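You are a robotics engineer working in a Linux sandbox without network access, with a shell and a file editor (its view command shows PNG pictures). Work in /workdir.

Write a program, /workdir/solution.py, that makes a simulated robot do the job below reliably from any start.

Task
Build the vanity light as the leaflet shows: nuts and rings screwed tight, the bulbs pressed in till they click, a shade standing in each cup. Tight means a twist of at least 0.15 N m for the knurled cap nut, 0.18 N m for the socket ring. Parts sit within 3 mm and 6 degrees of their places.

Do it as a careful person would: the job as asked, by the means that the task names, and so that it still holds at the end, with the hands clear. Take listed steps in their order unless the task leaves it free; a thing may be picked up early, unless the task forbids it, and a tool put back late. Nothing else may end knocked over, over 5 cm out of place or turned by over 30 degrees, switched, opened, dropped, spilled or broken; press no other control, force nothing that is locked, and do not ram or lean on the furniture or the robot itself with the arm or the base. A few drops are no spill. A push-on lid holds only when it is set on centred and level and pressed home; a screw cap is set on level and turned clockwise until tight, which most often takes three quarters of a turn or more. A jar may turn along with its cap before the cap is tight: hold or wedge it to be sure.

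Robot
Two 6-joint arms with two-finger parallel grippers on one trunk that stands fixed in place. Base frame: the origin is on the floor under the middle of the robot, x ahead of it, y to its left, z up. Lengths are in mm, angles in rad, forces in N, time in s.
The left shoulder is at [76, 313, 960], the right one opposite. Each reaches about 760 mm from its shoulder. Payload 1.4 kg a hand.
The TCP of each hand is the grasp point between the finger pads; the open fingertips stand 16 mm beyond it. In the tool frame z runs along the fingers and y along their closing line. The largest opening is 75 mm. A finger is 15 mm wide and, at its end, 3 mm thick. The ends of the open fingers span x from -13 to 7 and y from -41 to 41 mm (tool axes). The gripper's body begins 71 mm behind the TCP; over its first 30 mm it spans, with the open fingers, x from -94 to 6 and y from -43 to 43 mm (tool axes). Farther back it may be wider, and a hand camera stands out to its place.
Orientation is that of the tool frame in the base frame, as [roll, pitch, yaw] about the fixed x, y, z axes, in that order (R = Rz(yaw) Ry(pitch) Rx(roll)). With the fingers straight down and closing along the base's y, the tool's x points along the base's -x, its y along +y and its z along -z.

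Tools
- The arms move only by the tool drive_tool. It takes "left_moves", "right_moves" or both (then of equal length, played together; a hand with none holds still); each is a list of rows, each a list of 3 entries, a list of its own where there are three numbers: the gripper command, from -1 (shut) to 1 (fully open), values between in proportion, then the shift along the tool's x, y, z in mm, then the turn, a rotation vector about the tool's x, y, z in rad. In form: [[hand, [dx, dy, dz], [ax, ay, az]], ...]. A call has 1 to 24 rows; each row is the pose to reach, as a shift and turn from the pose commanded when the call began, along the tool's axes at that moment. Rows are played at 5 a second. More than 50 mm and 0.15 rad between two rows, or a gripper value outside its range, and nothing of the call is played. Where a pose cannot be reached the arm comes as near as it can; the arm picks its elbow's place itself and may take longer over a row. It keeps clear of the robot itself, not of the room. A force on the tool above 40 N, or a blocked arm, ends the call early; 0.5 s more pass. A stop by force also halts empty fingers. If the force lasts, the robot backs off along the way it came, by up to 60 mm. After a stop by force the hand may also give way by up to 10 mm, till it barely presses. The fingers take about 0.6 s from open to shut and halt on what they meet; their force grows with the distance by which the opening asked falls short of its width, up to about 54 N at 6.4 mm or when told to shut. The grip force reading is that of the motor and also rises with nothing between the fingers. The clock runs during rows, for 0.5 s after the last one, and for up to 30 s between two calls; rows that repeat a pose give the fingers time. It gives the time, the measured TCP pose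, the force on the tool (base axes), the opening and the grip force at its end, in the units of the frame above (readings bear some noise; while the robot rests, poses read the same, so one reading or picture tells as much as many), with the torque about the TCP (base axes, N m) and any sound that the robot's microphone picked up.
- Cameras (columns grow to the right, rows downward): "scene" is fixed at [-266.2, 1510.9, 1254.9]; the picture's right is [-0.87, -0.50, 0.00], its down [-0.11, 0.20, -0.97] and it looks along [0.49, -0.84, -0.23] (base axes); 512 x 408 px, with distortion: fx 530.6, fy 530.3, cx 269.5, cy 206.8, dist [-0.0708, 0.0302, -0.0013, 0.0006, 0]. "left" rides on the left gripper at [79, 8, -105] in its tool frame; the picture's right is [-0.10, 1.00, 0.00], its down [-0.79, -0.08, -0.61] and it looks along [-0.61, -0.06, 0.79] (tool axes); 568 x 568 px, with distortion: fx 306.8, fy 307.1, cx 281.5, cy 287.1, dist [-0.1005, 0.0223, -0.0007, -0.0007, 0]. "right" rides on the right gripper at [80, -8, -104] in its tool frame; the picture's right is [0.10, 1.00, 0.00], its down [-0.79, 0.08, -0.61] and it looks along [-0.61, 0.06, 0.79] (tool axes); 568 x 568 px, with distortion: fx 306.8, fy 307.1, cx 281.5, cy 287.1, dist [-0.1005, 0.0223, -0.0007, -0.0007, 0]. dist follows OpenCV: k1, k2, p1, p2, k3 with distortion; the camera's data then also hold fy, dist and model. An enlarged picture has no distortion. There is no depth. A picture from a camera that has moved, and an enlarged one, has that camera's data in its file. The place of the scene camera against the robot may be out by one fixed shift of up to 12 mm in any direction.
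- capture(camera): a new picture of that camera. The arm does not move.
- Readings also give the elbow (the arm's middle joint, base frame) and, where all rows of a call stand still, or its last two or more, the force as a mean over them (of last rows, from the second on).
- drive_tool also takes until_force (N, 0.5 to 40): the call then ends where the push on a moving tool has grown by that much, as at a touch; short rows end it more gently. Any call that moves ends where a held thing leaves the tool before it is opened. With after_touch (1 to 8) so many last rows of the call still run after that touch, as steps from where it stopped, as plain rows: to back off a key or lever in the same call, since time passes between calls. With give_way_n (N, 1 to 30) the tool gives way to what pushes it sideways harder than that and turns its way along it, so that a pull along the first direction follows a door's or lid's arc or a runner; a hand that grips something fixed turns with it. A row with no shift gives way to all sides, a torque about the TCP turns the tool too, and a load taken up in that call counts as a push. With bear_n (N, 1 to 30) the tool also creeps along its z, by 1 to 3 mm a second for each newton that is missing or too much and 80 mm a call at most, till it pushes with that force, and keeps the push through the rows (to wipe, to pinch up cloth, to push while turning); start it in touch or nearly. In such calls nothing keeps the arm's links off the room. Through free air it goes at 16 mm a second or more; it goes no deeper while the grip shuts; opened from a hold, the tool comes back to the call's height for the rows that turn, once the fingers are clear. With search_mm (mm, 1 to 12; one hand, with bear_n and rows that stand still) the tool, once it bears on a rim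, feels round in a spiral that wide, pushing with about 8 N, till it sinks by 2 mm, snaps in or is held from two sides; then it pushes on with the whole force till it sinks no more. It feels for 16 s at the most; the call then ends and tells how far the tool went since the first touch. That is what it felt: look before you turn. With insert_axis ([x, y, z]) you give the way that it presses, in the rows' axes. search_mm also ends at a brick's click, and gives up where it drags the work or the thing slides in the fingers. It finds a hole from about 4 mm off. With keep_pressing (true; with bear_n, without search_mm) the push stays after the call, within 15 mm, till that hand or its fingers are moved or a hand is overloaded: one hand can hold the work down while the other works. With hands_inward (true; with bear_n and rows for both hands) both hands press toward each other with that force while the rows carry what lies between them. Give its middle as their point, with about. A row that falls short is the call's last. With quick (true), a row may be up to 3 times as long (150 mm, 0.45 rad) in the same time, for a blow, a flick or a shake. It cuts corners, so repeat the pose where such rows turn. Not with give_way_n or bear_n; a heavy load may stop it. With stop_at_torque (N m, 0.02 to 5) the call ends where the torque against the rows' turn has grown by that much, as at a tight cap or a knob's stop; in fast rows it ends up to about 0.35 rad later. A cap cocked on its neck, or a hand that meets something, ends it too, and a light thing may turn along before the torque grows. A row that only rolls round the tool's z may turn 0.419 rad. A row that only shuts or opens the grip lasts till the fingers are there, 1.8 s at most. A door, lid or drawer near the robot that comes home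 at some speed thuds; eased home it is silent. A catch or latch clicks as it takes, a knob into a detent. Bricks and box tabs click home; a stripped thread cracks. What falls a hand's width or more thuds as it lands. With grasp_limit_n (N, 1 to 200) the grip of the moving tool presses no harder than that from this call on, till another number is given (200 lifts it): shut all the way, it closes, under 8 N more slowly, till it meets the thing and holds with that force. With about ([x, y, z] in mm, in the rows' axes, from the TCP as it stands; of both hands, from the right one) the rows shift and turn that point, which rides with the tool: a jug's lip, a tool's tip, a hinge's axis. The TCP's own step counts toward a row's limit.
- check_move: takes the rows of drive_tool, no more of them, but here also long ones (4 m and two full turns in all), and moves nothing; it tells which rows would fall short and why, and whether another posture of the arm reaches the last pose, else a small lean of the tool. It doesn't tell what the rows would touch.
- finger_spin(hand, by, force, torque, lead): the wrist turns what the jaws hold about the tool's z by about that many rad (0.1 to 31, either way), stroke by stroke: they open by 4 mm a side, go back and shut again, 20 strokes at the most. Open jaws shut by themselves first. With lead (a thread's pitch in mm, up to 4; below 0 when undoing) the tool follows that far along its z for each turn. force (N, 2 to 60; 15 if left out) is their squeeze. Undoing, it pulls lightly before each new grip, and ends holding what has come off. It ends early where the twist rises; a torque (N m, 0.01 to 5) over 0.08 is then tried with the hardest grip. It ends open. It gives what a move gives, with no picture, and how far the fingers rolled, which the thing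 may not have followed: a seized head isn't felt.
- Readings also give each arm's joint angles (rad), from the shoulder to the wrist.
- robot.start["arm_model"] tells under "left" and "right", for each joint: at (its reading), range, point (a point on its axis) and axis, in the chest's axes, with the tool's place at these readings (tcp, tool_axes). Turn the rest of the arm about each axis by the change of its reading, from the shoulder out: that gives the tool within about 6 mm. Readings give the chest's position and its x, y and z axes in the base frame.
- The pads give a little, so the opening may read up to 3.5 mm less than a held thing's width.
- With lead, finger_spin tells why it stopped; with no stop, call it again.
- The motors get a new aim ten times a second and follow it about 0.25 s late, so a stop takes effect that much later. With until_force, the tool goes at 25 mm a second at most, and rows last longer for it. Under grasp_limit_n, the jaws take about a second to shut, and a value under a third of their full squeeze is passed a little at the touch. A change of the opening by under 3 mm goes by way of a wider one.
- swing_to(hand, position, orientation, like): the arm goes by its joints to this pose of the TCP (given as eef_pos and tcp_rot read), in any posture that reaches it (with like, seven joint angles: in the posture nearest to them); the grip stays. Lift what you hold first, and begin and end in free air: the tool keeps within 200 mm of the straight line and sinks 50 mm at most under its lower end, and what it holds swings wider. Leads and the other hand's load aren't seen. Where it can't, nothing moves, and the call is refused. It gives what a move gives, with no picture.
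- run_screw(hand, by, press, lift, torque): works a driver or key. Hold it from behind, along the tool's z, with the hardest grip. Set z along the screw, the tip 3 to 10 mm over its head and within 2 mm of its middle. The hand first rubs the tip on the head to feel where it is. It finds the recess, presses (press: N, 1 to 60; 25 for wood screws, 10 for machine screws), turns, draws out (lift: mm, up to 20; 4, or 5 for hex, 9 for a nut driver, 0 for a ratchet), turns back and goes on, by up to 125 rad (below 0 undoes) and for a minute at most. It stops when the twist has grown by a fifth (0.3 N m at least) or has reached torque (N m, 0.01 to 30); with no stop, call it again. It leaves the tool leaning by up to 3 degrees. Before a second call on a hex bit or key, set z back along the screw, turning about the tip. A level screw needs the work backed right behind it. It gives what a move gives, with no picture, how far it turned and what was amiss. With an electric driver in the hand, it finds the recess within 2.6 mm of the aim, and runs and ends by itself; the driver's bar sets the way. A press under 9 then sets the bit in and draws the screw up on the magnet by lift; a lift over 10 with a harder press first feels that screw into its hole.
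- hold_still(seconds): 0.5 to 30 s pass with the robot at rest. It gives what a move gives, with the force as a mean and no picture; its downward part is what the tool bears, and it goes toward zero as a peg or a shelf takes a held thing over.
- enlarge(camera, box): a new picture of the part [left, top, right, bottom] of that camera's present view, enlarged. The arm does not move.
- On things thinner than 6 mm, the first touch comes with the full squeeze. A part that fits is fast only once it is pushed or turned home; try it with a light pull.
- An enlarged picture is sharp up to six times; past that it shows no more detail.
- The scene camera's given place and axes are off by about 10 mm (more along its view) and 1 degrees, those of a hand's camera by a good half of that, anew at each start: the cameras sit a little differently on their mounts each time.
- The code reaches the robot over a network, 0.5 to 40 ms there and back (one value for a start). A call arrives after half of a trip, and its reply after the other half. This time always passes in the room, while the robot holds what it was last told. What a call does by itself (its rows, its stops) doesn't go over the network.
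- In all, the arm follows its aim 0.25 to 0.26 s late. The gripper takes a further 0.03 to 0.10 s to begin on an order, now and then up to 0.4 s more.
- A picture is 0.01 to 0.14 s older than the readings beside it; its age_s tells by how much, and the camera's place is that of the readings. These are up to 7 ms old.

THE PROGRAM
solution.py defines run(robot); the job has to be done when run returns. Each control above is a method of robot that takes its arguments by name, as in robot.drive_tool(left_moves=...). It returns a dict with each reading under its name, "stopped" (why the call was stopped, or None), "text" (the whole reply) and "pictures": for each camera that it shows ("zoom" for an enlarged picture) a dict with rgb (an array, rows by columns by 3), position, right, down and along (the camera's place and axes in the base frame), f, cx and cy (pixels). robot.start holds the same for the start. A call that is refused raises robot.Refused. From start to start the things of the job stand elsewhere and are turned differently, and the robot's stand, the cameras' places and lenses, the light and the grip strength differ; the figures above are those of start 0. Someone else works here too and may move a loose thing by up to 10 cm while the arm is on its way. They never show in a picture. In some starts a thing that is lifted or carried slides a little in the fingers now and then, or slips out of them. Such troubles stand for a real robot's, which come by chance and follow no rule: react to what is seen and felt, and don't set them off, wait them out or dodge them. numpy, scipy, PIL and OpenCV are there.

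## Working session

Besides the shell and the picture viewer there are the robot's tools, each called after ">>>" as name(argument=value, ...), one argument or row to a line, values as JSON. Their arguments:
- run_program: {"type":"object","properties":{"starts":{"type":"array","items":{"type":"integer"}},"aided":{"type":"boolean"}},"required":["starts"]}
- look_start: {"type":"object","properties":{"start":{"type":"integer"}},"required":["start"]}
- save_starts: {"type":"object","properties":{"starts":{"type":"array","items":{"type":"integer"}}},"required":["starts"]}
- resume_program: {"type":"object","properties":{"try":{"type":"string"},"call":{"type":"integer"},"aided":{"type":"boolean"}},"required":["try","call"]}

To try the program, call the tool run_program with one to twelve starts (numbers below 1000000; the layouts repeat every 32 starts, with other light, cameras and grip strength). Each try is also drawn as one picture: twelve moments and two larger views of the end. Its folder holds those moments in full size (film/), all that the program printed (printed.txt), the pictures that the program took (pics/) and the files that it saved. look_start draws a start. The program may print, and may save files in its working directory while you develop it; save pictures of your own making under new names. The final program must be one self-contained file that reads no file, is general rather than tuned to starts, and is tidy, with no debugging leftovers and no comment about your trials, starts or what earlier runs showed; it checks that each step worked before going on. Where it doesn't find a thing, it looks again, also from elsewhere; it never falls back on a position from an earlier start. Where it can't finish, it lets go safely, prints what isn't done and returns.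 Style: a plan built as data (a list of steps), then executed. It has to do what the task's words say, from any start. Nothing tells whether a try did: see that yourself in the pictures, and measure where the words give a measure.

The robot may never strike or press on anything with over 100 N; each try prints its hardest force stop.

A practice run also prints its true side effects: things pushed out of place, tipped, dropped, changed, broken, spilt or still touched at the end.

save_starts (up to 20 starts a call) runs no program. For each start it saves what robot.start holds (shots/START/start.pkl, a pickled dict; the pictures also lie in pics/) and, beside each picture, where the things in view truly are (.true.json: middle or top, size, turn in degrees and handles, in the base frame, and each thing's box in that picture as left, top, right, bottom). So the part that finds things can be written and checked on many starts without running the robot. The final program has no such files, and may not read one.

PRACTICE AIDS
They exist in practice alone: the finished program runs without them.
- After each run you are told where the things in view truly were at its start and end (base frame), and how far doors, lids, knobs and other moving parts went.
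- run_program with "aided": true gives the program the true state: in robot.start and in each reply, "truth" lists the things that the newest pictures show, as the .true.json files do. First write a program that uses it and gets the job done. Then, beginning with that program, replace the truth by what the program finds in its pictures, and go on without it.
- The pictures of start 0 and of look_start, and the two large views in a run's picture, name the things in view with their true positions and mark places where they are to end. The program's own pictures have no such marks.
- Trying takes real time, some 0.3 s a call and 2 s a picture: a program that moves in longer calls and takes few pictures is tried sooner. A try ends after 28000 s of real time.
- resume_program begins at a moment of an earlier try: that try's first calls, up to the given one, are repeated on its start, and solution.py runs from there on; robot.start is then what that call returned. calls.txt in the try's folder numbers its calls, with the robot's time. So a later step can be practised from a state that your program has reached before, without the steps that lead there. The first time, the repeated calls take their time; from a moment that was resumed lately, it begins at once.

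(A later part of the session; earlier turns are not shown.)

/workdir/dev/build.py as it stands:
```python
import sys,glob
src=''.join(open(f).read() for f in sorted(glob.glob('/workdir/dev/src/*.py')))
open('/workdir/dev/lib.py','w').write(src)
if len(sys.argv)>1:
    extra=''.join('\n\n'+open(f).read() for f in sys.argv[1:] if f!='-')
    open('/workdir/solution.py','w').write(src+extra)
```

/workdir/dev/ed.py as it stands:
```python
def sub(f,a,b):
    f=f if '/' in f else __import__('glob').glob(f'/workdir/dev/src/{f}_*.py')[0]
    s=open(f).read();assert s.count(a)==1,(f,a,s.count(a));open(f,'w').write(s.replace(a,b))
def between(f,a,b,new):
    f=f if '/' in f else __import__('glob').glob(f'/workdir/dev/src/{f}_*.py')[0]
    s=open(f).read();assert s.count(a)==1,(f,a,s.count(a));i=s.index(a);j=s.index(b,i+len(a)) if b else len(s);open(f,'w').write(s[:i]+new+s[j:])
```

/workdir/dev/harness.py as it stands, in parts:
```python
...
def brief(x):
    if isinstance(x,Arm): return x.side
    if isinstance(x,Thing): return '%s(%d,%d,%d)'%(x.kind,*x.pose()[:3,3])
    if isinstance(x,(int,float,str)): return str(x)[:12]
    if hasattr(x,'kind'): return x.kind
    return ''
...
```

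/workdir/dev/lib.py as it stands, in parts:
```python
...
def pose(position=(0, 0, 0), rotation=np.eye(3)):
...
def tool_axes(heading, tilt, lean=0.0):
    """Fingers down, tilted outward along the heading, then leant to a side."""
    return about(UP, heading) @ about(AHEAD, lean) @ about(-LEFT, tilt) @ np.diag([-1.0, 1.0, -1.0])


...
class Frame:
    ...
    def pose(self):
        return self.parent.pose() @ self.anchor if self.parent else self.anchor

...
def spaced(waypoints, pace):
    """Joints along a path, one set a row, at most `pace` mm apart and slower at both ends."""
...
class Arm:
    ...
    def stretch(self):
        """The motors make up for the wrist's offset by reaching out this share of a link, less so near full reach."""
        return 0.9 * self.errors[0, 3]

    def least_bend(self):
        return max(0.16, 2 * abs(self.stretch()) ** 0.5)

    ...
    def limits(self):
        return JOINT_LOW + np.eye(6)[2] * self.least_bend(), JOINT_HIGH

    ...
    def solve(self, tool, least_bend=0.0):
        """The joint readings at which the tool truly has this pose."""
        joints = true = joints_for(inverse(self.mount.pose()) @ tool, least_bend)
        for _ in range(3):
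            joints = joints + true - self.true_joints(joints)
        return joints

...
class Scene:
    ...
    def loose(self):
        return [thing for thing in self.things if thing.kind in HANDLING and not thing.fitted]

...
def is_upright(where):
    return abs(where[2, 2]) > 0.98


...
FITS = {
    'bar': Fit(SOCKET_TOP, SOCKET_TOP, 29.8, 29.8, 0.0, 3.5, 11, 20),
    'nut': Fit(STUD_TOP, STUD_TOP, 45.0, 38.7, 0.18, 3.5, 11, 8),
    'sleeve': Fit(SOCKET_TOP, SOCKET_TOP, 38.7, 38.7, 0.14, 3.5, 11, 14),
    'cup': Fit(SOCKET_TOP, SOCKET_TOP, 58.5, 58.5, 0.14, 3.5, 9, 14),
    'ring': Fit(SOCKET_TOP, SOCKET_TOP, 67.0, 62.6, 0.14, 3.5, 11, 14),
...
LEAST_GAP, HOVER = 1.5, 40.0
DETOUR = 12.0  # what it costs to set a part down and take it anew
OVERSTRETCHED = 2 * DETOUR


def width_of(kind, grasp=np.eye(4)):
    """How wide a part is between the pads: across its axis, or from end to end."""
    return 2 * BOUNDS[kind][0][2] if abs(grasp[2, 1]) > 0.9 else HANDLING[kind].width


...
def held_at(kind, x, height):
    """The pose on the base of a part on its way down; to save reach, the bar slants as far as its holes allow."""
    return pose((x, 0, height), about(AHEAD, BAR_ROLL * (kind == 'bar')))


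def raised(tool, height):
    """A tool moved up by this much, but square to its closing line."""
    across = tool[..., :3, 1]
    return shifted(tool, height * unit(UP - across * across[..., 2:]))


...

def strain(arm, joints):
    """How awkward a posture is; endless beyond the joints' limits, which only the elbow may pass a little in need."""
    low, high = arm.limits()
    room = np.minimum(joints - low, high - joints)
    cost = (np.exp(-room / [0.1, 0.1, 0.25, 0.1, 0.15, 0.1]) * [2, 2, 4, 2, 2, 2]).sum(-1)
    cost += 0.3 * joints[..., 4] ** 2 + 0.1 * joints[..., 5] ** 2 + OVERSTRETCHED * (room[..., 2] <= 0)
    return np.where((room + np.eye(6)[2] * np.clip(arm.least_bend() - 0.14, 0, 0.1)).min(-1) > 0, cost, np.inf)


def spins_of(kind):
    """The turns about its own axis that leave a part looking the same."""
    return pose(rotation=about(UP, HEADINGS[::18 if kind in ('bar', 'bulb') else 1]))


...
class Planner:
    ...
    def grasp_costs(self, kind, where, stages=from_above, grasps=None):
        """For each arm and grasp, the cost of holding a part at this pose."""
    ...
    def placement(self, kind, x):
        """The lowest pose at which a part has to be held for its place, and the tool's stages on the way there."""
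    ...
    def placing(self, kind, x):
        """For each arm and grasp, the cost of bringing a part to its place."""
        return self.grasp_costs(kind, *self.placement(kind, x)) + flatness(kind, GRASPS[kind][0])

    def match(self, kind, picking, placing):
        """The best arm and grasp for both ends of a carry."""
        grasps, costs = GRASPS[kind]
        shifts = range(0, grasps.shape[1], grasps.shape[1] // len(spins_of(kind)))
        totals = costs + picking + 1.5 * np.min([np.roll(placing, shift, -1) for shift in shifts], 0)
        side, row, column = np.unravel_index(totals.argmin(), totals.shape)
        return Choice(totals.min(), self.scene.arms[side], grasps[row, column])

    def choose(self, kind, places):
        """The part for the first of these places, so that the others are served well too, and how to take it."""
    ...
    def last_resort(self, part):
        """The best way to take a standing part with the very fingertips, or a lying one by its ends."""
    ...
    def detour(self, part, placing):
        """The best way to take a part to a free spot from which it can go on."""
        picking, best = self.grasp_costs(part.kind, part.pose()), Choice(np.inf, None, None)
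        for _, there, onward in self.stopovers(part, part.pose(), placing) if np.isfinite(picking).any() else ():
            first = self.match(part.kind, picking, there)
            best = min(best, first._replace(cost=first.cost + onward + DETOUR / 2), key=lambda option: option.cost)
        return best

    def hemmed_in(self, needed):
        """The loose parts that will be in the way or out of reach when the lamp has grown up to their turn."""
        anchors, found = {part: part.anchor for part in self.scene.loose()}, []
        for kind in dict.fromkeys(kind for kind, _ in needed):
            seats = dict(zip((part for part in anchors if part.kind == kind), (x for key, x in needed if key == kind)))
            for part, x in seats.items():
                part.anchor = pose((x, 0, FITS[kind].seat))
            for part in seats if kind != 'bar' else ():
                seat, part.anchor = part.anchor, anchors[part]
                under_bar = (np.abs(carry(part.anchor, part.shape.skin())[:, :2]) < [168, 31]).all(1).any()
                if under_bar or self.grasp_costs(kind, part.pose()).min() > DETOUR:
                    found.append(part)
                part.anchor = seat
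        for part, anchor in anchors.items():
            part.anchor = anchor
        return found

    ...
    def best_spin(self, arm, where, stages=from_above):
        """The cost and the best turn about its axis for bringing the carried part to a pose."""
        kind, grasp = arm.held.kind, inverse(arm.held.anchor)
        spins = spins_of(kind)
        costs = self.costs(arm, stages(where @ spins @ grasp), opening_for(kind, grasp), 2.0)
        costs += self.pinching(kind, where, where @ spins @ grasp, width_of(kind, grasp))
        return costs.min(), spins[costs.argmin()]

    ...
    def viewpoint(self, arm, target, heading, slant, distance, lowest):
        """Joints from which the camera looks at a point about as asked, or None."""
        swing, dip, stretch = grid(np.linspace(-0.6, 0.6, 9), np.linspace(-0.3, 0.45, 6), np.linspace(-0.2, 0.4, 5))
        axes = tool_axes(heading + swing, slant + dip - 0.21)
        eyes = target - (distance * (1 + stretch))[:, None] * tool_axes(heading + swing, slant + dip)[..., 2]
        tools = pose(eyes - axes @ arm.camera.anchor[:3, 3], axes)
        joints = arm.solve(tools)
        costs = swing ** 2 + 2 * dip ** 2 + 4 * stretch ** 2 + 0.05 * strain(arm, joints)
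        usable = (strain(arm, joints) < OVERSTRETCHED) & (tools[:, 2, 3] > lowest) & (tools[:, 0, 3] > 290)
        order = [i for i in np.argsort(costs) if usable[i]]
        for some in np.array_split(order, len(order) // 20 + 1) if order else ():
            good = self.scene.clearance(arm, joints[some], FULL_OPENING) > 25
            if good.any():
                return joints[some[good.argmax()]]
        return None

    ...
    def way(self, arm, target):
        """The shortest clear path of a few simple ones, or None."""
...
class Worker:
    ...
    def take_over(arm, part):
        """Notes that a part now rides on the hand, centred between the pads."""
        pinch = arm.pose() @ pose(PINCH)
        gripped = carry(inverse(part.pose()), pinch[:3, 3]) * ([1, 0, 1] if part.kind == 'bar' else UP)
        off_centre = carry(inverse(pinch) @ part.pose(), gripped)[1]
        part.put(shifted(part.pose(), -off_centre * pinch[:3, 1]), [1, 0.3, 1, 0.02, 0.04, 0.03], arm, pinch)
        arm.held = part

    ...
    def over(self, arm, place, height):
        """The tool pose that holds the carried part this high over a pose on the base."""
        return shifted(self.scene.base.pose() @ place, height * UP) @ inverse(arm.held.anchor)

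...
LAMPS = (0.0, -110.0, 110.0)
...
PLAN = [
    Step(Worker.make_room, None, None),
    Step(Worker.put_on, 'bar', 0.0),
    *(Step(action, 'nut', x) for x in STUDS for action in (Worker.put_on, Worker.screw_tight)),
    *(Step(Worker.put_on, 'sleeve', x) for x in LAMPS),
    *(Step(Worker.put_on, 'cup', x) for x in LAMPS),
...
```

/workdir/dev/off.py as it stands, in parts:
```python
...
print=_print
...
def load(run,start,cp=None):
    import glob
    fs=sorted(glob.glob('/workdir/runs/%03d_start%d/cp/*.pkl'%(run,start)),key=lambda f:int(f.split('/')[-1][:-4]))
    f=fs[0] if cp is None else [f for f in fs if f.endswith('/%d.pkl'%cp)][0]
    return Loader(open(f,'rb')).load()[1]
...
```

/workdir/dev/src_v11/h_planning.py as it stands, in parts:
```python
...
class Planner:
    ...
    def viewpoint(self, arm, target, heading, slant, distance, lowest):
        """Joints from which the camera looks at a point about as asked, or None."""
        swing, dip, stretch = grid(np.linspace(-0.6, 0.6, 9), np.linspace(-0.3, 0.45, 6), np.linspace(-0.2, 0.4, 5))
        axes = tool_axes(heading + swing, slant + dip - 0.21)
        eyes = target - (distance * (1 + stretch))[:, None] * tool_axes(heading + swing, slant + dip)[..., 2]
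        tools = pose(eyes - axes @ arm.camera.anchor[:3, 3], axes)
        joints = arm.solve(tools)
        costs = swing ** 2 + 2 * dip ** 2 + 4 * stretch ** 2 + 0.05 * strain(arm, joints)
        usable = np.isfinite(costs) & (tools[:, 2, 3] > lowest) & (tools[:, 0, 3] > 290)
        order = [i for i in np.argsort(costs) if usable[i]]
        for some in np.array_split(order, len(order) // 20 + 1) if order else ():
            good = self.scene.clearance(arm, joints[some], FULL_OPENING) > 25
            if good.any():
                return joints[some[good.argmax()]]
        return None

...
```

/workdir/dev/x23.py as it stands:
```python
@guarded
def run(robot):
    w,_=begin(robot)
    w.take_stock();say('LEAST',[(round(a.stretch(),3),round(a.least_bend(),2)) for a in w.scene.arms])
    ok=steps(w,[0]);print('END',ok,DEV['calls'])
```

```bash
cd /workdir/runs; for s in 25 57 89 121 153 185; do echo == $s; grep -h "LEAST\|detour\|grasp\|TROUBLE\|PRINT\|TEXT\|grip " 051_start$s/log.txt | cut -c1-200; done; grep -A30 "STEP 0" 051_start89/log.txt | cut -c1-220
```

```text
== 25
  40   59.8 LEAST [(np.float64(0.002), 0.16), (np.float64(0.003), 0.16)]
  40   59.8   >> detour 41.64 0.00  TRUE [-228. -295.] foot 0 tilt 0 yaw 136 BEL [ 194.1 -256.3] -0.1
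  48   97.6   >> grasp [ 5.13 -0.95 12.54  0.03 -1.8  -0.02] 
  49   99.0   grip r (0, 35) 31.10 32.80
  59  117.5 PRINT END True 59
== 57
  40   61.0 LEAST [(np.float64(0.004), 0.16), (np.float64(0.001), 0.16)]
  40   61.0   >> detour 42.25 0.00  TRUE [ 195. -255.] foot 0 tilt 0 yaw -123 BEL [ 194. -256.] 0.1
  48   95.3   >> grasp [-0.63 -1.07 -1.46 -0.26  0.6  -0.21] 
  49   96.7   grip r (0, 35) 31.60 31.40
  59  113.5 PRINT END True 59
== 89
  40   60.8 LEAST [(np.float64(0.006), 0.16), (np.float64(0.004), 0.16)]
  40   60.8   >> detour 41.47 0.00  TRUE [-228. -295.] foot 0 tilt 0 yaw 136 BEL [ 193.8 -256.4] 0.0
  48   94.3   >> grasp [ 0.23  0.07  8.1   0.12 -0.06  0.  ] 
  49   95.8   grip r (0, 35) 31.90 32.50
  59  112.7 PRINT END True 59
== 121
  40   59.2 LEAST [(np.float64(0.002), 0.16), (np.float64(0.003), 0.16)]
  40   59.2   >> detour 41.52 0.00  TRUE [-228. -295.] foot 0 tilt 0 yaw 136 BEL [ 193.9 -256.1] -0.5
  48   94.7   >> grasp [ 0.45  0.07  1.15 -0.07 -0.27  0.04] 
  49   96.2   grip r (0, 35) 31.10 32.50
  59  114.3 PRINT END True 59
== 153
  40   59.1 LEAST [(np.float64(0.003), 0.16), (np.float64(0.002), 0.16)]
  40   59.1   >> detour 41.16 0.00  TRUE [-228. -295.] foot 0 tilt 0 yaw 136 BEL [ 193.7 -256.3] -0.6
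  48   92.8   >> grasp [ 3.49 -1.32  9.27  0.03 -0.96 -0.17] 
  49   94.1   grip r (0, 35) 31.10 30.10
  62  113.5 PRINT END True 62
== 185
  40   60.6 LEAST [(np.float64(0.002), 0.16), (np.float64(0.002), 0.16)]
  40   60.6   >> detour 41.74 0.00  TRUE [-228. -295.] foot 0 tilt 0 yaw 136 BEL [ 194.2 -256. ] -0.4
  48   95.5   >> grasp [ 0.08 -1.9   1.61  0.   -0.22 -0.1 ] 
  49   97.0   grip r (0, 35) 31.70 32.30
  58  113.1 PRINT END True 58
  40   60.8 STEP 0 make room
  40   60.8 CHECKPOINT step 0 cpu 26
  40   60.8 move_aside ring(782,-238,740)
  40   60.8   >> detour 41.47 0.00  TRUE [-228. -295.] foot 0 tilt 0 yaw 136 BEL [ 193.8 -256.4] 0.0
  40   60.8 pick right ring(782,-238,740) 
  41   88.1   mv r 10 at [ 762. -240.  891.] asked [ -37.  633. -685. -645. -295. -590.] err [ -1. -11.  11.   3.  -3.   3.] [-1.2 -1.5  2.4] lag [ -3.  32. -30. -18.  -8. -14.] F [-7.8, 0.2, -0.1] w 48.10
  41   88.1 check_around right 
  42   88.1   see r wide rin0.84
  43   89.9   mv r 4 at [ 771. -235.  814.] asked [   2.  156.   -3. -155.    2.   -3.] err [  3.   9. -24.  15.   0.  -2.] [ 0.3  2.5  1.6] lag [  1.  12.   5. -30.  11.  -9.] F [-2.5, -0.3, 1.4] w 48.10
  44   89.9   see r zoom rin0.70
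  45   91.9   mv r 5 at [ 777. -235.  788.] asked [  1.  85. -30. -66.  -5.   0.] err [  1.  -4. -12.  -4.  -3.  -0.] [ 3.5  0.5  8.8] lag [  4.  25.  -7. -11.  -8.   0.] F [0.7, -0.6, 1.6] w 48.10
  46   91.9   see r zoom rin0.66
  47   93.3   mv r 3 at [ 775. -236.  775.] asked [  0.  21.   0.   0.   0.   0.] err [ -0.  24. -53.  20.  -0.  -0.] [ 2.1  0.2  2. ] lag [  0.  -3.  50. -20.   0.   0.] F [-1.0, 0.5, 0.6] w 48.10
  48   94.3   >> grasp [ 0.23  0.07  8.1   0.12 -0.06  0.  ] 
  49   95.8   grip r (0, 35) 31.90 32.50
  50   97.5   mv r 4 at [ 773. -237.  810.] asked [ -0. -97.  40.  57.   0.   0.] err [ -1.  -1. -11.   3.   1.   0.] [ 1.5 -0.7  4.5] lag [  1. -28.  -9.   8.  -1.  -0.] F [-3.3, -0.9, -1.8] w 31.90
  51   97.5   see r zoom rin0.51
  51   97.5 set_down right 
  53  106.5   mv r 20 at [413.  -9. 784.] asked [ 755. -842. 1868. -960. -509. -310.] err [  7.  14.   7. -10.  -1.  -2.] [-4.2 -0.6 -6.6] lag [ -2.   6.   5.  -9. -11.  -9.] F [-0.4, 1.3, 2.8] w 31.90
  54  106.5   see r wide bas0.44 bar0.77 sha0.31 cup0.71 cup0.81 rin0.57 sle0.71 sle0.68 nut0.45 bul0.68
  55  106.5   see r zoom bas0.30 rin0.61
  56  108.5   mv r 3 at [419.  -5. 771.] asked [-11.  60. -25. -43.   7.  -6.] err [ 4.  4. -8.  5. -4. -2.] [ 0.1  2.3 -0. ] lag [ -9.  16. -12. -23.  14.  -9.] F [-2.3, -0.7, 2.6] w 31.90
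  57  109.8   mv r 3 at [417.  -6. 765.] asked [  0.  16.   0.   0.   0.   0.] err [ 2.  1.  1. -5. -0.  0.] [-0.4  1.1  0.2] lag [-2. 19. -4.  2. -1. -0.] F [-2.0, -0.8, 3.5] w 31.90
  57  109.8 let_go right  40.0
  59  112.7   mv r 4 at [419.  -4. 809.] asked [  -0. -145.    6.  138.    0.    0.] err [-2. -6. -6.  1.  1.  2.] [ 2.2  1.8  4. ] lag [  2. -21. -13.  14.  -1.  -2.] F [-0.1, -0.9, -4.1] w 48.00
  59  112.7 CHECKPOINT end cpu 34
  59  112.7 PRINT END True 59
```

```bash
cd /workdir/dev; cat > _e.py <<'E'
from ed import *
between('h','def strain(arm, joints):','def spins_of','''def strain(arm, joints):
    """How awkward a posture is; endless beyond the joints' limits."""
    low, high = arm.limits()
    room = np.minimum(joints - low, high - joints)
    cost = (np.exp(-room / [0.1, 0.1, 0.25, 0.1, 0.15, 0.1]) * [2, 2, 4, 2, 2, 2]).sum(-1)
    return np.where(room.min(-1) > 0, cost + 0.3 * joints[..., 4] ** 2 + 0.1 * joints[..., 5] ** 2, np.inf)


''')
sub('h',"OVERSTRETCHED = 2 * DETOUR\n","")
sub('h',"usable = (strain(arm, joints) < OVERSTRETCHED) & (tools","usable = np.isfinite(costs) & (tools")
E
python3 _e.py; python3 build.py; cd tmp
cat > b1.py <<'E'
exec(open('/workdir/dev/off.py').read())
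import glob,re
say=lambda *a:None
for d in sorted(glob.glob('/workdir/runs/046_start*'))[:10]:
    st=int(d.split('start')[-1]);log=open(d+'/log.txt').read()
    for call,step in re.findall(r'(\d+) +[\d.]+ CHECKPOINT step (\d+)',log):
        S=PLAN[int(step)]
        if S.kind not in('shade','bulb'): continue
        w=load(46,st,int(call));s=w.scene;P=w.planner
        places=[S.place]+[o for k,o in w.needed if k==S.kind and o!=S.place and (k,o) not in w.mounted]
        part,(c,arm,g)=P.choose(S.kind,places)
        if not np.isfinite(c): print(st,step,'inf');continue
        pa=arm.partner;pa.joints=pa.solve(pose((300,450*pa.sign,1020),tool_axes(0,0.2)))
        p0=part.pose();arm.joints=arm.solve(p0@g);arm.opening=width_of(S.kind);w.take_over(arm,part);arm.joints=arm.solve(raised(p0@g,HOVER))
        cost,spin=P.best_spin(arm,*P.placement(S.kind,S.place))
        clear=held_at(S.kind,S.place,FITS[S.kind].clear)@spin
        path=P.way(arm,arm.solve(w.over(arm,clear,18)))
        J=spaced([arm.joints]+path,36);F=(arm.pose(J)@part.anchor)[:,:3,3];edge=s.table.pose()[0,3]
        print(st,S.kind,S.place,'rows',len(J),'pts',len(path),'start',(p0[:2,3]-[edge,0]).round(0),'min edge %.0f'%(F[:,0].min()-edge),'heights',(F[:,2]-740).round(0).astype(int))
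E
python3 b1.py; grep -n "'table'" ../src/b_shapes.py
```

```text
109 bulb 0.0 rows 10 pts 5 start [  81. -292.] min edge 95 heights [  43   51   60   70   80   91  103  111  111  109]
109 bulb -110.0 rows 11 pts 5 start [ 427.  179.] min edge 231 heights [  40   40   46   59   72   84   95  105  110  110  109]
109 bulb 110.0 rows 15 pts 5 start [ 281. -315.] min edge 213 heights [  42   47   52   58   63   69   75   81   87   93  100  106  111  111  109]
109 shade 0.0 rows 10 pts 5 start [ 202. -300.] min edge 202 heights [  57   76   89  103  118  132  146  155  155  153]
109 shade -110.0 rows 18 pts 5 start [ 426. -334.] min edge 279 heights [  57   93  129  164  181  179  178  178  178  178  178  178  178  178  178  178  171  153]
109 shade 110.0 rows 11 pts 5 start [ 123. -364.] min edge 128 heights [  44   55   67   82   97  114  130  147  155  155  153]
111 bulb 0.0 rows 26 pts 5 start [ 157. -106.] min edge 155 heights [  48   49   50   51   51   52   52   53   53   54   55   56   58   60   62   65   69   73   78   83   90   97  105  110  110  109]
111 bulb -110.0 rows 11 pts 5 start [ 198.  141.] min edge 198 heights [  43   50   58   66   75   84   94  104  111  111  109]
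111 bulb 110.0 rows 19 pts 5 start [ 236. -159.] min edge 205 heights [  41   44   46   50   53   57   61   65   70   74   79   84   89   94  100  106  111  111  109]
111 shade 0.0 rows 14 pts 5 start [ 337. -271.] min edge 281 heights [  58   93  128  164  177  177  177  177  177  177  177  177  171  153]
111 shade -110.0 rows 17 pts 5 start [ 224. -244.] min edge 223 heights [  57   92  126  160  179  183  187  190  192  193  193  192  190  187  182  170  153]
111 shade 110.0 rows 8 pts 5 start [ 308. -197.] min edge 226 heights [  52   76  100  122  144  155  155  153]
129 bulb 0.0 rows 12 pts 5 start [  33.  286.] min edge 33 heights [  57   92   95   97   99  101  102  104  106  107  109  109]
129 bulb -110.0 rows 16 pts 5 start [ 210.  229.] min edge 202 heights [  42   47   53   58   63   69   74   79   85   90   96  101  107  111  111  109]
129 bulb 110.0 rows 13 pts 5 start [  23.  225.] min edge 23 heights [  58   91   93   95   98  100  101  103  105  106  108  109  109]
129 shade 0.0 rows 16 pts 5 start [ 492. -207.] min edge 276 heights [  57   70   72   72   71   68   76   85   93  102  111  120  129  139  148  153]
129 shade -110.0 rows 17 pts 5 start [  51. -198.] min edge 27 heights [  58   66   65   72   81   89   98  106  114  121  129  136  143  150  155  155  153]
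129 shade 110.0 rows 9 pts 5 start [ 255. -215.] min edge 220 heights [  49   68   88  107  127  147  155  155  153]
130 bulb 0.0 rows 12 pts 5 start [  81. -303.] min edge 58 heights [  58   87   88   88   90   93   96   99  102  105  108  109]
130 bulb -110.0 rows 15 pts 5 start [  35. -305.] min edge 49 heights [  45   53   61   68   75   82   88   93   98  102  106  108  110  110  109]
130 bulb 110.0 rows 15 pts 5 start [236. -14.] min edge 213 heights [  57   91   92   93   94   96   97   99  101  103  106  108  111  111  109]
130 shade 0.0 rows 17 pts 5 start [ 143. -288.] min edge 146 heights [  43   49   56   63   71   78   86   94  103  112  121  130  139  149  155  155  153]
130 shade -110.0 rows 19 pts 5 start [ 429. -361.] min edge 281 heights [  57   91  126  160  179  179  177  177  177  177  177  177  177  177  177  177  177  170  153]
130 shade 110.0 rows 20 pts 5 start [  91. -366.] min edge 95 heights [  42   46   51   56   62   68   74   80   87   94  101  108  116  123  131  140  148  155  155  153]
132 bulb 0.0 rows 18 pts 5 start [ 150. -252.] min edge 151 heights [  41   44   47   51   54   59   63   68   72   77   83   88   94  100  107  111  111  109]
132 bulb -110.0 rows 15 pts 5 start [  18. -284.] min edge 18 heights [  58   91   94   95   96   97   99  100  102  103  104  106  107  109  109]
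132 bulb 110.0 rows 10 pts 5 start [ 302. -292.] min edge 218 heights [  46   56   67   77   87   96  106  111  111  109]
132 shade 0.0 rows 13 pts 5 start [ 242. -324.] min edge 144 heights [  49   66   82   98  114  129  144  156  162  165  163  157  153]
132 shade -110.0 rows 20 pts 5 start [ 437. -380.] min edge 279 heights [  57   91  125  159  180  180  178  178  178  178  178  178  178  178  178  178  178  178  170  153]
132 shade 110.0 rows 9 pts 5 start [ 161. -347.] min edge 167 heights [  49   67   86  106  125  145  155  155  153]
133 bulb 0.0 rows 8 pts 5 start [232. -42.] min edge 220 heights [  47   60   74   89  103  111  111  109]
133 bulb -110.0 rows 19 pts 5 start [  56. -244.] min edge 64 heights [  42   45   48   52   55   59   63   67   71   76   80   85   90   95  101  107  111  111  109]
133 bulb 110.0 rows 12 pts 5 start [ 235. -132.] min edge 215 heights [  41   45   49   55   62   70   79   90  102  111  111  109]
133 shade 0.0 rows 13 pts 5 start [ 326. -285.] min edge 280 heights [  58   92  127  162  176  176  176  176  176  176  176  171  153]
133 shade -110.0 rows 16 pts 5 start [ 113. -275.] min edge 89 heights [  41   41   46   59   71   83   94  105  115  125  134  142  150  155  155  153]
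133 shade 110.0 rows 8 pts 5 start [ 245. -277.] min edge 220 heights [  52   74   97  120  143  155  155  153]
136 bulb 0.0 rows 18 pts 5 start [ 187. -143.] min edge 181 heights [  40   41   42   45   48   52   56   61   66   72   78   84   91   98  105  111  111  109]
136 bulb -110.0 rows 28 pts 5 start [ 120.   30.] min edge 125 heights [  48   47   47   46   46   46   45   45   45   45   45   45   46   47   49   51   54   57   62   67   72   79   86   95  104  110  110  109]
136 bulb 110.0 rows 12 pts 5 start [ 262. -325.] min edge 216 heights [  44   52   60   68   76   83   91   99  107  111  111  109]
136 shade 0.0 rows 16 pts 5 start [ 325. -342.] min edge 280 heights [  57   91  124  158  176  176  175  175  175  175  175  175  175  176  170  153]
136 shade -110.0 rows 18 pts 5 start [  47. -330.] min edge 28 heights [  41   41   47   58   69   80   90  100  109  118  126  133  140  146  151  154  155  153]
136 shade 110.0 rows 10 pts 5 start [ 194. -338.] min edge 197 heights [  47   62   78   94  111  129  147  155  155  153]
139 bulb 0.0 rows 6 pts 5 start [ 218. -192.] min edge 216 heights [  53   79  105  111  111  109]
139 bulb -110.0 rows 14 pts 5 start [ 131. -111.] min edge 135 heights [  41   45   49   55   61   67   74   81   89   97  105  111  111  109]
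139 bulb 110.0 rows 11 pts 5 start [ 210. -308.] min edge 211 heights [  44   52   61   69   78   87   96  105  111  111  109]
139 shade 0.0 rows 13 pts 5 start [ 280. -367.] min edge 280 heights [  56   89  122  155  175  175  175  175  175  175  175  170  153]
139 shade -110.0 rows 13 pts 5 start [ 141. -254.] min edge 141 heights [  57   76   90  102  113  124  133  140  147  152  155  154  153]
139 shade 110.0 rows 18 pts 5 start [ 149. -359.] min edge 151 heights [  43   49   56   63   70   78   85   93  100  108  116  124  132  140  149  155  155  153]
160 bulb 0.0 rows 12 pts 5 start [238. -32.] min edge 221 heights [  57   93   92   92   93   95   98  102  107  110  110  109]
160 bulb -110.0 rows 13 pts 5 start [ 236.   57.] min edge 215 heights [  42   47   52   58   65   72   79   87   96  105  111  111  109]
160 bulb 110.0 rows 17 pts 5 start [164. -26.] min edge 166 heights [  40   40   40   42   44   47   50   55   60   67   74   83   92  104  110  111  109]
160 shade 0.0 rows 12 pts 5 start [ 209. -198.] min edge 168 heights [  40   40   48   66   83  100  116  132  147  154  154  153]
160 shade -110.0 rows 15 pts 5 start [  72. -214.] min edge 84 heights [  46   57   68   79   89   99  108  118  126  135  142  150  154  154  153]
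160 shade 110.0 rows 11 pts 5 start [ 178. -289.] min edge 183 heights [  46   58   71   85   99  113  129  144  155  155  153]
206 bulb 0.0 rows 13 pts 5 start [  84. -330.] min edge 85 heights [  53   50   53   60   70   81   95  110  113  114  114  112  109]
206 bulb -110.0 rows 18 pts 5 start [ 142.  190.] min edge 143 heights [  39   38   38   40   42   45   49   54   60   66   73   80   88   96  105  110  110  109]
206 bulb 110.0 rows 12 pts 5 start [137. -51.] min edge 142 heights [  43   48   55   62   69   77   86   95  104  110  110  109]
206 shade 0.0 rows 14 pts 5 start [ 409. -305.] min edge 280 heights [  57   93  128  163  176  177  178  179  179  179  180  180  171  153]
206 shade -110.0 rows 13 pts 5 start [ 184. -198.] min edge 146 heights [  40   40   49   64   79   94  108  121  134  146  154  154  153]
206 shade 110.0 rows 8 pts 5 start [ 275. -260.] min edge 220 heights [  52   76   99  122  145  154  154  153]
203:    'table': table_shape(),
```

```bash
cd /workdir/dev/tmp; cat ../../runs/048_start23/printed.txt; cat > d1.py <<'E'
exec(open('/workdir/dev/off.py').read())
w=load(49,23);s=w.scene;P=w.planner
print([brief(t) for t in s.things]);print('hemmed',[brief(p) for p in P.hemmed_in(w.needed)])
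print([(round(a.stretch(),3),round(a.least_bend(),2)) for a in s.arms])
anchors={p:p.anchor for p in s.loose()}
for kind in ('bar','nut','sleeve','cup','ring'):
    for p,x in zip([p for p in anchors if p.kind==kind],[x for k,x in w.needed if k==kind]):
        p.anchor=pose((x,0,FITS[kind].seat));p.fitted=True
for b in s.loose():
    if b.kind=='bulb':
        c=P.grasp_costs('bulb',b.pose())
        print(brief(b),b.pose()[:3,2],b.pose()[:3,0],'pick',c.min((1,2)),'direct',[round(P.match('bulb',c,P.placing('bulb',x)).cost,1) for x in LAMPS],'detour',P.detour(b,P.placing('bulb',0)).cost,'last',P.last_resort(b).cost)
E
python3 d1.py
```

```text
put on the bulb at +110 mm: the bulb cannot be reached
The lamp is built.
['base(547,-77,740)', 'bar(334,-77,740)', 'shade(618,-326,740)', 'shade(458,-306,740)', 'shade(357,-319,740)', 'cup(543,168,739)', 'cup(365,172,739)', 'cup(664,201,739)', 'ring(544,-283,739)', 'sleeve(403,-118,740)', 'sleeve(395,27,739)', 'ring(382,-389,740)', 'sleeve(490,-60,739)', 'ring(509,-372,740)', 'nut(464,34,739)', 'nut(473,117,739)', 'bulb(399,-218,740)', 'table(267,-77,740)', 'left leaflet(615,140,740)', 'right leaflet(597,-270,742)', 'rack(457,-77,740)', 'bulb(478,-125,747)', 'bulb(453,-160,748)']
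hemmed []
[(np.float64(-0.041), np.float64(0.41)), (np.float64(-0.02), np.float64(0.28))]
bulb(399,-218,740) [-0. -0.  1.] [ 0.78  0.62  0.  ] pick [ 0.1   0.04] direct [np.float64(0.9), np.float64(1.0), np.float64(0.7)] detour 6.75686871992152 last 23.50297211754396
bulb(478,-125,747) [ 0.16 -0.99  0.  ] [ 0.96  0.15 -0.24] pick [  inf  8.99] direct [np.float64(inf), np.float64(inf), np.float64(inf)] detour 38.588962169111326 last inf
bulb(453,-160,748) [-0.05 -1.    0.  ] [ 0.98 -0.05 -0.2 ] pick [  inf  0.22] direct [np.float64(inf), np.float64(inf), np.float64(inf)] detour 22.357453773359172 last inf
```

View /workdir/runs/048_start23/film.png

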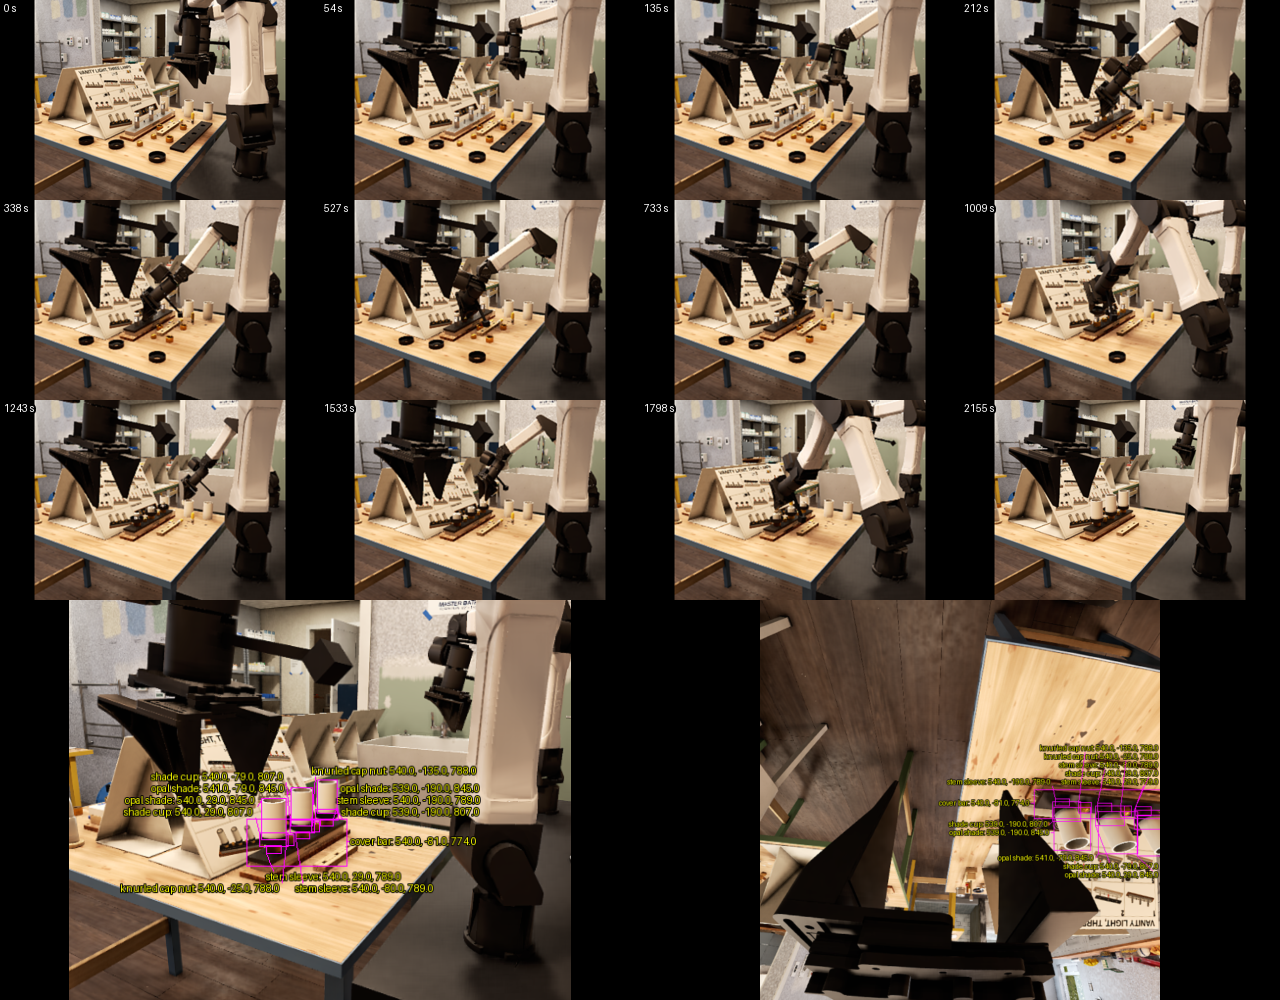

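```bash
cd /workdir/dev; cat > _e.py <<'E'
from ed import *
sub('h','''        anchors, found = {part: part.anchor for part in self.scene.loose()}, []
''','''        anchors, found = {part: part.anchor for part in self.scene.loose()}, []
        bearable = {part: min(DETOUR, self.grasp_costs(part.kind, part.pose()).min() + 3)
                    for part in anchors if not is_upright(part.pose())}  # these need a detour anyway
''')
sub('h',"self.grasp_costs(kind, part.pose()).min() > DETOUR:","self.grasp_costs(kind, part.pose()).min() > bearable.get(part, DETOUR):")
E
python3 _e.py; python3 build.py; cd tmp
cat > d2.py <<'E'
exec(open('/workdir/dev/off.py').read())
import glob
for d in sorted(glob.glob('/workdir/runs/04[169]_start*')):
    r,st=d.split('/')[-1].split('_start')
    try: w=load(int(r),int(st))
    except Exception as e: print(r,st,'no');continue
    s=w.scene;P=w.planner
    H=P.hemmed_in(w.needed)
    print(r,st,int(st)%32,'lying',[brief(p) for p in s.loose() if not is_upright(p.pose())],'hemmed',[(brief(p),round(P.grasp_costs(p.kind,p.pose()).min(),1),round(P.detour(p,P.placing(p.kind,dict(w.needed)[p.kind])).cost,1)) for p in H])
E
python3 d2.py
```

```text
041 101 5 lying [] hemmed []
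041 103 7 lying [] hemmed []
041 104 8 lying ['bulb(452,46,747)'] hemmed []
041 106 10 lying [] hemmed []
041 107 11 lying [] hemmed []
041 108 12 lying [] hemmed [('bulb(583,-14,740)', np.float64(0.6), np.float64(10.2))]
041 96 0 lying [] hemmed []
041 97 1 lying [] hemmed []
041 98 2 lying [] hemmed []
041 99 3 lying [] hemmed [('bulb(628,-76,739)', np.float64(11.0), np.float64(23.8))]
046 109 13 lying [] hemmed []
046 111 15 lying ['bulb(454,-50,742)'] hemmed [('bulb(454,-50,742)', np.float64(0.1), np.float64(22.7))]
046 129 1 lying [] hemmed []
046 130 2 lying [] hemmed []
046 132 4 lying [] hemmed []
046 133 5 lying [] hemmed []
046 136 8 lying ['bulb(453,47,747)'] hemmed []
046 139 11 lying [] hemmed []
046 160 0 lying [] hemmed []
046 206 14 lying [] hemmed []
049 21 21 lying [] hemmed []
049 23 23 lying ['bulb(478,-125,747)', 'bulb(453,-160,748)'] hemmed [('bulb(478,-125,747)', np.float64(0.7), np.float64(23.1))]
049 25 25 lying [] hemmed [('ring(782,-238,739)', np.float64(inf), inf)]
```

```bash
cd /workdir/dev; python3 build.py harness.py x23.py
```

```text
(no output)
```

>>> run_program(
  starts=[55,47],
  aided=true,
)

```text
start 55: the program ran to its end; ended at 327 s after 87 calls; force stops 0; side effects: light bulb is still touched; picture: runs/052_start55/film.png
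truly, at the start (base frame, mm): cover bar middle [328.0, -80.0, 744.0], turned -90.0 degrees; stem sleeve middle [396.0, -121.0, 750.0], turned 32.0 degrees; shade cup middle [359.0, 169.0, 748.0], turned -103.0 degrees; opal shade middle [350.0, -322.0, 782.0], turned 179.0 degrees; stem sleeve middle [484.0, -63.0, 750.0], turned 86.0 degrees; shade cup middle [537.0, 165.0, 748.0], turned -139.0 degrees; opal shade middle [452.0, -309.0, 782.0], turned -175.0 degrees; stem sleeve middle [389.0, 25.0, 750.0], turned -101.0 degrees; shade cup middle [657.0, 198.0, 748.0], turned -18.0 degrees; opal shade middle [612.0, -329.0, 782.0], turned 116.0 degrees; knurled cap nut middle [466.0, 114.0, 749.0], turned -99.0 degrees; knurled cap nut middle [458.0, 31.0, 749.0], turned -131.0 degrees; socket ring middle [537.0, -286.0, 753.0], turned -56.0 degrees; capsule bulb middle [393.0, -221.0, 766.0], turned -138.0 degrees; socket ring middle [376.0, -392.0, 753.0], turned 135.0 degrees; capsule bulb middle [477.0, -155.0, 748.0], turned -171.0 degrees
truly, at the end (base frame, mm): cover bar middle [328.0, -80.0, 744.0], turned -90.0 degrees; stem sleeve middle [396.0, -121.0, 750.0], turned 32.0 degrees; shade cup middle [359.0, 169.0, 748.0], turned -103.0 degrees; opal shade middle [350.0, -322.0, 782.0], turned 179.0 degrees; stem sleeve middle [484.0, -63.0, 750.0], turned 86.0 degrees; shade cup middle [537.0, 165.0, 748.0], turned -139.0 degrees; opal shade middle [452.0, -309.0, 782.0], turned -175.0 degrees; stem sleeve middle [389.0, 25.0, 750.0], turned -101.0 degrees; shade cup middle [657.0, 198.0, 748.0], turned -18.0 degrees; opal shade middle [612.0, -329.0, 782.0], turned 116.0 degrees; knurled cap nut middle [466.0, 114.0, 749.0], turned -99.0 degrees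; knurled cap nut middle [458.0, 31.0, 749.0], turned -131.0 degrees; socket ring middle [537.0, -286.0, 753.0], turned -56.0 degrees; capsule bulb middle [393.0, -221.0, 766.0], turned -138.0 degrees; socket ring middle [376.0, -392.0, 753.0], turned 135.0 degrees; capsule bulb middle [528.0, -144.0, 891.0], turned -171.0 degrees
make room: the right arm was stopped: out of reach
make room: the right arm was stopped: out of reach
make room: the right arm was stopped: out of reach
make room: the right arm was stopped: out of reach
make room: the right arm was stopped: out of reach
END False 87

start 47: the program ran to its end; ended at 187 s after 69 calls; force stops 0; side effects: none; picture: runs/052_start47/film.png
truly, at the start (base frame, mm): cover bar middle [323.0, 12.0, 744.0], turned -88.0 degrees; stem sleeve middle [421.0, 192.0, 750.0], turned 56.0 degrees; shade cup middle [322.0, 254.0, 748.0], turned 137.0 degrees; opal shade middle [485.0, -241.0, 782.0], turned 134.0 degrees; stem sleeve middle [395.0, 119.0, 750.0], turned 47.0 degrees; shade cup middle [424.0, 292.0, 748.0], turned -137.0 degrees; opal shade middle [599.0, -268.0, 782.0], turned -93.0 degrees; stem sleeve middle [498.0, 224.0, 750.0], turned 78.0 degrees; shade cup middle [621.0, 295.0, 748.0], turned -74.0 degrees; opal shade middle [569.0, -194.0, 782.0], turned -95.0 degrees; knurled cap nut middle [686.0, 300.0, 749.0], turned 71.0 degrees; knurled cap nut middle [539.0, -318.0, 749.0], turned 133.0 degrees; socket ring middle [417.0, -140.0, 753.0], turned 107.0 degrees; capsule bulb middle [490.0, -46.0, 754.0], turned 93.0 degrees; socket ring middle [304.0, -237.0, 753.0], turned 37.0 degrees; capsule bulb middle [457.0, 143.0, 766.0], turned 133.0 degrees
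truly, at the end (base frame, mm): cover bar middle [323.0, 12.0, 744.0], turned -88.0 degrees; stem sleeve middle [421.0, 192.0, 750.0], turned 56.0 degrees; shade cup middle [322.0, 254.0, 748.0], turned 137.0 degrees; opal shade middle [485.0, -241.0, 782.0], turned 134.0 degrees; stem sleeve middle [395.0, 119.0, 750.0], turned 47.0 degrees; shade cup middle [424.0, 292.0, 748.0], turned -137.0 degrees; stem sleeve middle [498.0, 224.0, 750.0], turned 78.0 degrees; shade cup middle [621.0, 295.0, 748.0], turned -74.0 degrees; opal shade middle [569.0, -194.0, 782.0], turned -95.0 degrees; knurled cap nut middle [686.0, 300.0, 749.0], turned 71.0 degrees; knurled cap nut middle [539.0, -318.0, 749.0], turned 133.0 degrees; socket ring middle [417.0, -140.0, 753.0], turned 107.0 degrees; capsule bulb middle [411.0, -79.0, 748.0], turned -150.0 degrees; socket ring middle [304.0, -237.0, 753.0], turned 37.0 degrees; capsule bulb middle [457.0, 143.0, 766.0], turned 133.0 degrees; socket ring middle [412.0, -284.0, 753.0], turned 152.0 degrees
END True 69
```

```bash
cd /workdir/runs; grep -A200 "STEP 0" 052_start55/log.txt | cut -c1-260 | head -70; echo; grep -A200 "STEP 0" 052_start47/log.txt | cut -c1-220 | head -50
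```

```text
  58  117.1 STEP 0 make room
  58  117.1 CHECKPOINT step 0 cpu 52
  58  117.1 move_aside bulb(479,-126,747)
  58  117.1   >> detour 23.50 0.00  TRUE [-63. -75.] foot -2 tilt 90 yaw -171 BEL [-63.5 -75.1] 7.5
  58  117.1 pick right bulb(479,-126,747) 
  59  151.3   mv r 17 at [ 480. -170.  890.] asked [ -191.   199.  -231.   307.   125. -1434.] err [ 3.  1. -3.  6. -4. -0.] [-0.9  0.5  0.1] lag [ -8.  20. -16.   9.  15. -11.] F [-6.7, -0.3, -1.1] w 31.50
  59  151.3 check_around right 
  60  151.3   see r wide bas0.80 bar0.69 sha0.77 sle0.84 rin0.75 rin0.48 sle0.80 rin0.69 bul0.60 bul0.59 bul0.48
  61  153.4   mv r 4 at [ 478. -171.  800.] asked [  -2.  129.  172. -305.    4.   -1.] err [ 1.  1.  3.  3. -1. -5.] [-1.8 -0.1 -1.1] lag [ -6.  20.  10. -18.  12.  -6.] F [0.6, 0.1, 1.8] w 31.50
  62  153.4   see r zoom bul0.73
  62  153.4   SPIN free before 0 after 0
  63  155.8   mv r 5 at [ 490. -169.  767.] asked [ -7. 104. -33. -72.  16.   9.] err [ 2.  2. -6.  0. -2.  6.] [ 1.6  0.7  0.6] lag [ -6.  19. -13. -15.  13.   5.] F [-5.1, 0.1, 1.8] w 31.50
  64  155.8   see r zoom bul0.73
  65  157.2   mv r 3 at [ 487. -169.  761.] asked [  0.  15.   0.   0.   0.   0.] err [-0. -1.  0. -1. -0. -1.] [ 0.2 -0.   0.2] lag [ 0. 22. -3.  1.  0.  1.] F [-0.9, -0.1, 1.4] w 31.50
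  65  157.2   >> grasp [-1.7  -0.48 -0.32 -0.23  0.91 -0.12] 
  66  158.5   grip r (0, 28) 14.60 28.10
  67  160.2   mv r 4 at [ 484. -169.  802.] asked [ -0. -95. -10. 105.   0.   0.] err [  1.   2. -10.   9.   0.  -1.] [ 0.9  0.7  1.3] lag [ -1. -30.  -9.   5.   2.   1.] F [-1.2, 0.1, -2.9] w 14.60
  68  160.2   see r zoom bas0.88 bul0.52
  68  160.2   SPIN held before -0 after -0
  68  160.2 set_down right 
  69  192.5   TEXT drive_tool None right hand out of reach, approached as far as the arm can: row 9 (row 9: joint 4 at its end (1 is at the shoulder); short by 14.0 mm and 0.087 rad)
  71  194.0 TROUBLE in follow the right arm was stopped: out of reach
  71  194.0 PRINT make room: the right arm was stopped: out of reach
  71  194.0 withdraw right
  72  196.1   mv r 7 at [ 534. -159.  908.] asked [  -1. -164.  -27.    0.   -0.    1.] err [ -1.  -4. -12.  -3.  -0.   6.] [ 3.  -0.2  4.8] lag [ -3. -24.  -8.   3.   2.   5.] F [3.6, 1.3, -0.3] w 14.60
  72  196.1 set_down right
  73  226.6   TEXT drive_tool None right hand out of reach, approached as far as the arm can: row 2 (row 2: joint 4 at its end (1 is at the shoulder); short by 20.0 mm and 0.07 rad)
  75  228.1 TROUBLE in follow the right arm was stopped: out of reach
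  75  228.1 PRINT make room: the right arm was stopped: out of reach
  75  228.1 withdraw right
  76  229.6   mv r 4 at [ 539. -159.  915.] asked [ -0. -44. -32.   0.  -0.   0.] err [  0.   7. -18.   1.  -0.  -1.] [ 2.8  0.6  1.4] lag [ -0. -35.  -1.  -1.   2.   1.] F [3.9, 0.8, -1.2] w 14.60
  76  229.6 set_down right
  77  258.6   TEXT drive_tool None right hand out of reach, approached as far as the arm can: row 2 (row 2: joint 4 at its end (1 is at the shoulder); short by 21.0 mm and 0.07 rad)
  79  260.1 TROUBLE in follow the right arm was stopped: out of reach
  79  260.1 PRINT make room: the right arm was stopped: out of reach
  79  260.1 withdraw right
  80  261.4   mv r 3 at [ 539. -159.  915.] asked [ -0. -31. -34.   0.  -0.   0.] err [  0.   6. -13.   2.   0.  -0.] [ 1.6  0.6  0.3] lag [ -0. -34.  -7.  -2.   2.   0.] F [1.1, -0.5, -3.4] w 14.60
  80  261.4 set_down right
  81  291.4   TEXT drive_tool None right hand out of reach, approached as far as the arm can: row 2 (row 2: joint 4 at its end (1 is at the shoulder); short by 33.0 mm and 0.105 rad)
  83  292.8 TROUBLE in follow the right arm was stopped: out of reach
  83  292.8 PRINT make room: the right arm was stopped: out of reach
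  83  292.8 withdraw right
  84  294.2   mv r 3 at [ 542. -157.  917.] asked [ -0.  -8. -38.   0.  -0.   0.] err [  2.   4. -13.   4.   0.  -0.] [ 1.   1.   1.2] lag [ -2. -33.  -6.  -4.   2.   0.] F [4.7, 0.7, -1.2] w 14.60
  84  294.2 set_down right
  85  325.3   TEXT drive_tool None right hand out of reach, approached as far as the arm can: row 2 (row 2: joint 4 at its end (1 is at the shoulder); short by 34.0 mm and 0.105 rad)
  87  326.7 TROUBLE in follow the right arm was stopped: out of reach
  87  326.7 PRINT make room: the right arm was stopped: out of reach
  87  326.7 PRINT END False 87

  49  101.7 STEP 0 make room
  49  101.7 CHECKPOINT step 0 cpu 42
  49  101.7 move_aside bulb(454,-51,742)
  49  101.7   >> detour 22.74 0.00  TRUE [-50. -66.] foot -5 tilt 63 yaw 93 BEL [-51.5 -65.2] 2.3
  49  101.7 pick right bulb(454,-51,742) 
  50  133.4   mv r 4 at [475. -51. 889.] asked [  -1.    4.   96. -220. -131. -117.] err [-2.  4. -2. -1.  5.  2.] [ 0.7  0.  -1.2] lag [ -2.  17.  15. -14. -16. -13.] F [0.1, 1.1, 1.5] w 30.90
  50  133.4 check_around right 
  51  133.4   see r wide bas0.71 sha0.83 cup0.65 sha0.67 nut0.45 bul0.62 bul0.58 bul0.67
  52  135.4   mv r 4 at [473. -50. 804.] asked [   4.  115.  161. -276.   -6.   -4.] err [ 2.  7. -1.  0.  2. -2.] [-1.3  0.6 -3.1] lag [  3.  14.  14. -15. -13.  -9.] F [0.4, 0.5, 1.8] w 30.90
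  53  135.4   see r zoom bul0.74
  53  135.4   SPIN free before -1 after -1
  54  137.4   mv r 5 at [475. -48. 772.] asked [   2.   65.   30. -108.    1.   -3.] err [ 1.  3. -0. -3.  1. -0.] [-0.1  0.6 -1.3] lag [  4.  18.  13. -12.  10. -11.] F [0.7, 0.8, 1.3] w 30.90
  55  137.4   see r zoom bul0.65
  56  138.9   mv r 3 at [474. -50. 767.] asked [  0.  11.   0.   0.   0.   0.] err [-0. -3.  2. -1. -2.  1.] [ 0.1 -0.4  0.8] lag [ 0. 24. -5.  1.  2. -1.] F [-1.0, -1.6, 0.5] w 30.90
  56  138.9   >> grasp [-1.3   1.01 -0.81 -0.09 -0.07  0.28] 
  57  140.4   grip r (0, 28) 14.70 25.90
  58  142.2   mv r 4 at [475. -52. 809.] asked [ -2. -83. -36. 118.   1.   1.] err [-3. -2. -4.  7. -1.  1.] [ 0.8 -1.5  1.6] lag [ -1. -26. -16.   7.  12.  10.] F [0.8, 1.0, -3.5] w 14.70
  59  142.2   see r zoom bas0.65 bul0.48
  59  142.2   SPIN held before -0 after -0
  59  142.2 set_down right 
  61  178.3   mv r 23 at [398. -84. 785.] asked [   13.     0.    24.   445.   451.  1967.] err [ -2.   4.  10. -10.   1. -12.] [-1.9 -1.8 -3.7] lag [ 6. 16.  3. -5.  9.  1.] F [0.8, -0.3, 1.5] w 14.70
  62  178.3   see r wide bas0.82 bar0.70 sle0.79 sle0.64 rin0.73 bul0.69
  63  178.3   see r zoom bul0.69
  64  180.7   mv r 5 at [400. -82. 766.] asked [  46.   48.    3.  -64. -100.  -24.] err [ 1. -1.  9. -7. -5. -1.] [-0.9 -1.4 -1.4] lag [  4.  21.   4.  -8.  -7. -10.] F [1.0, -1.5, 0.8] w 14.70
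  65  182.0   mv r 3 at [399. -84. 762.] asked [  0.  15.   0.   0.   0.   0.] err [-2. -4. -0.  0.  2.  2.] [ 1.   0.   1.6] lag [ 2. 24. -3. -0. -3. -2.] F [-3.1, -3.1, 3.5] w 14.70
  67  183.9 let_go right  40.0
  69  186.8   mv r 4 at [399. -84. 805.] asked [ -1. -79. -43. 122.  -0.   1.] err [-1. -6.  2.  2. -0. -0.] [-0.1 -0.5  1.8] lag [ -4. -21. -21.  13.   0.  11.] F [-0.6, -0.4, -2.1] w 30.70
  69  186.8 CHECKPOINT end cpu 121
  69  186.8 PRINT END True 69
```

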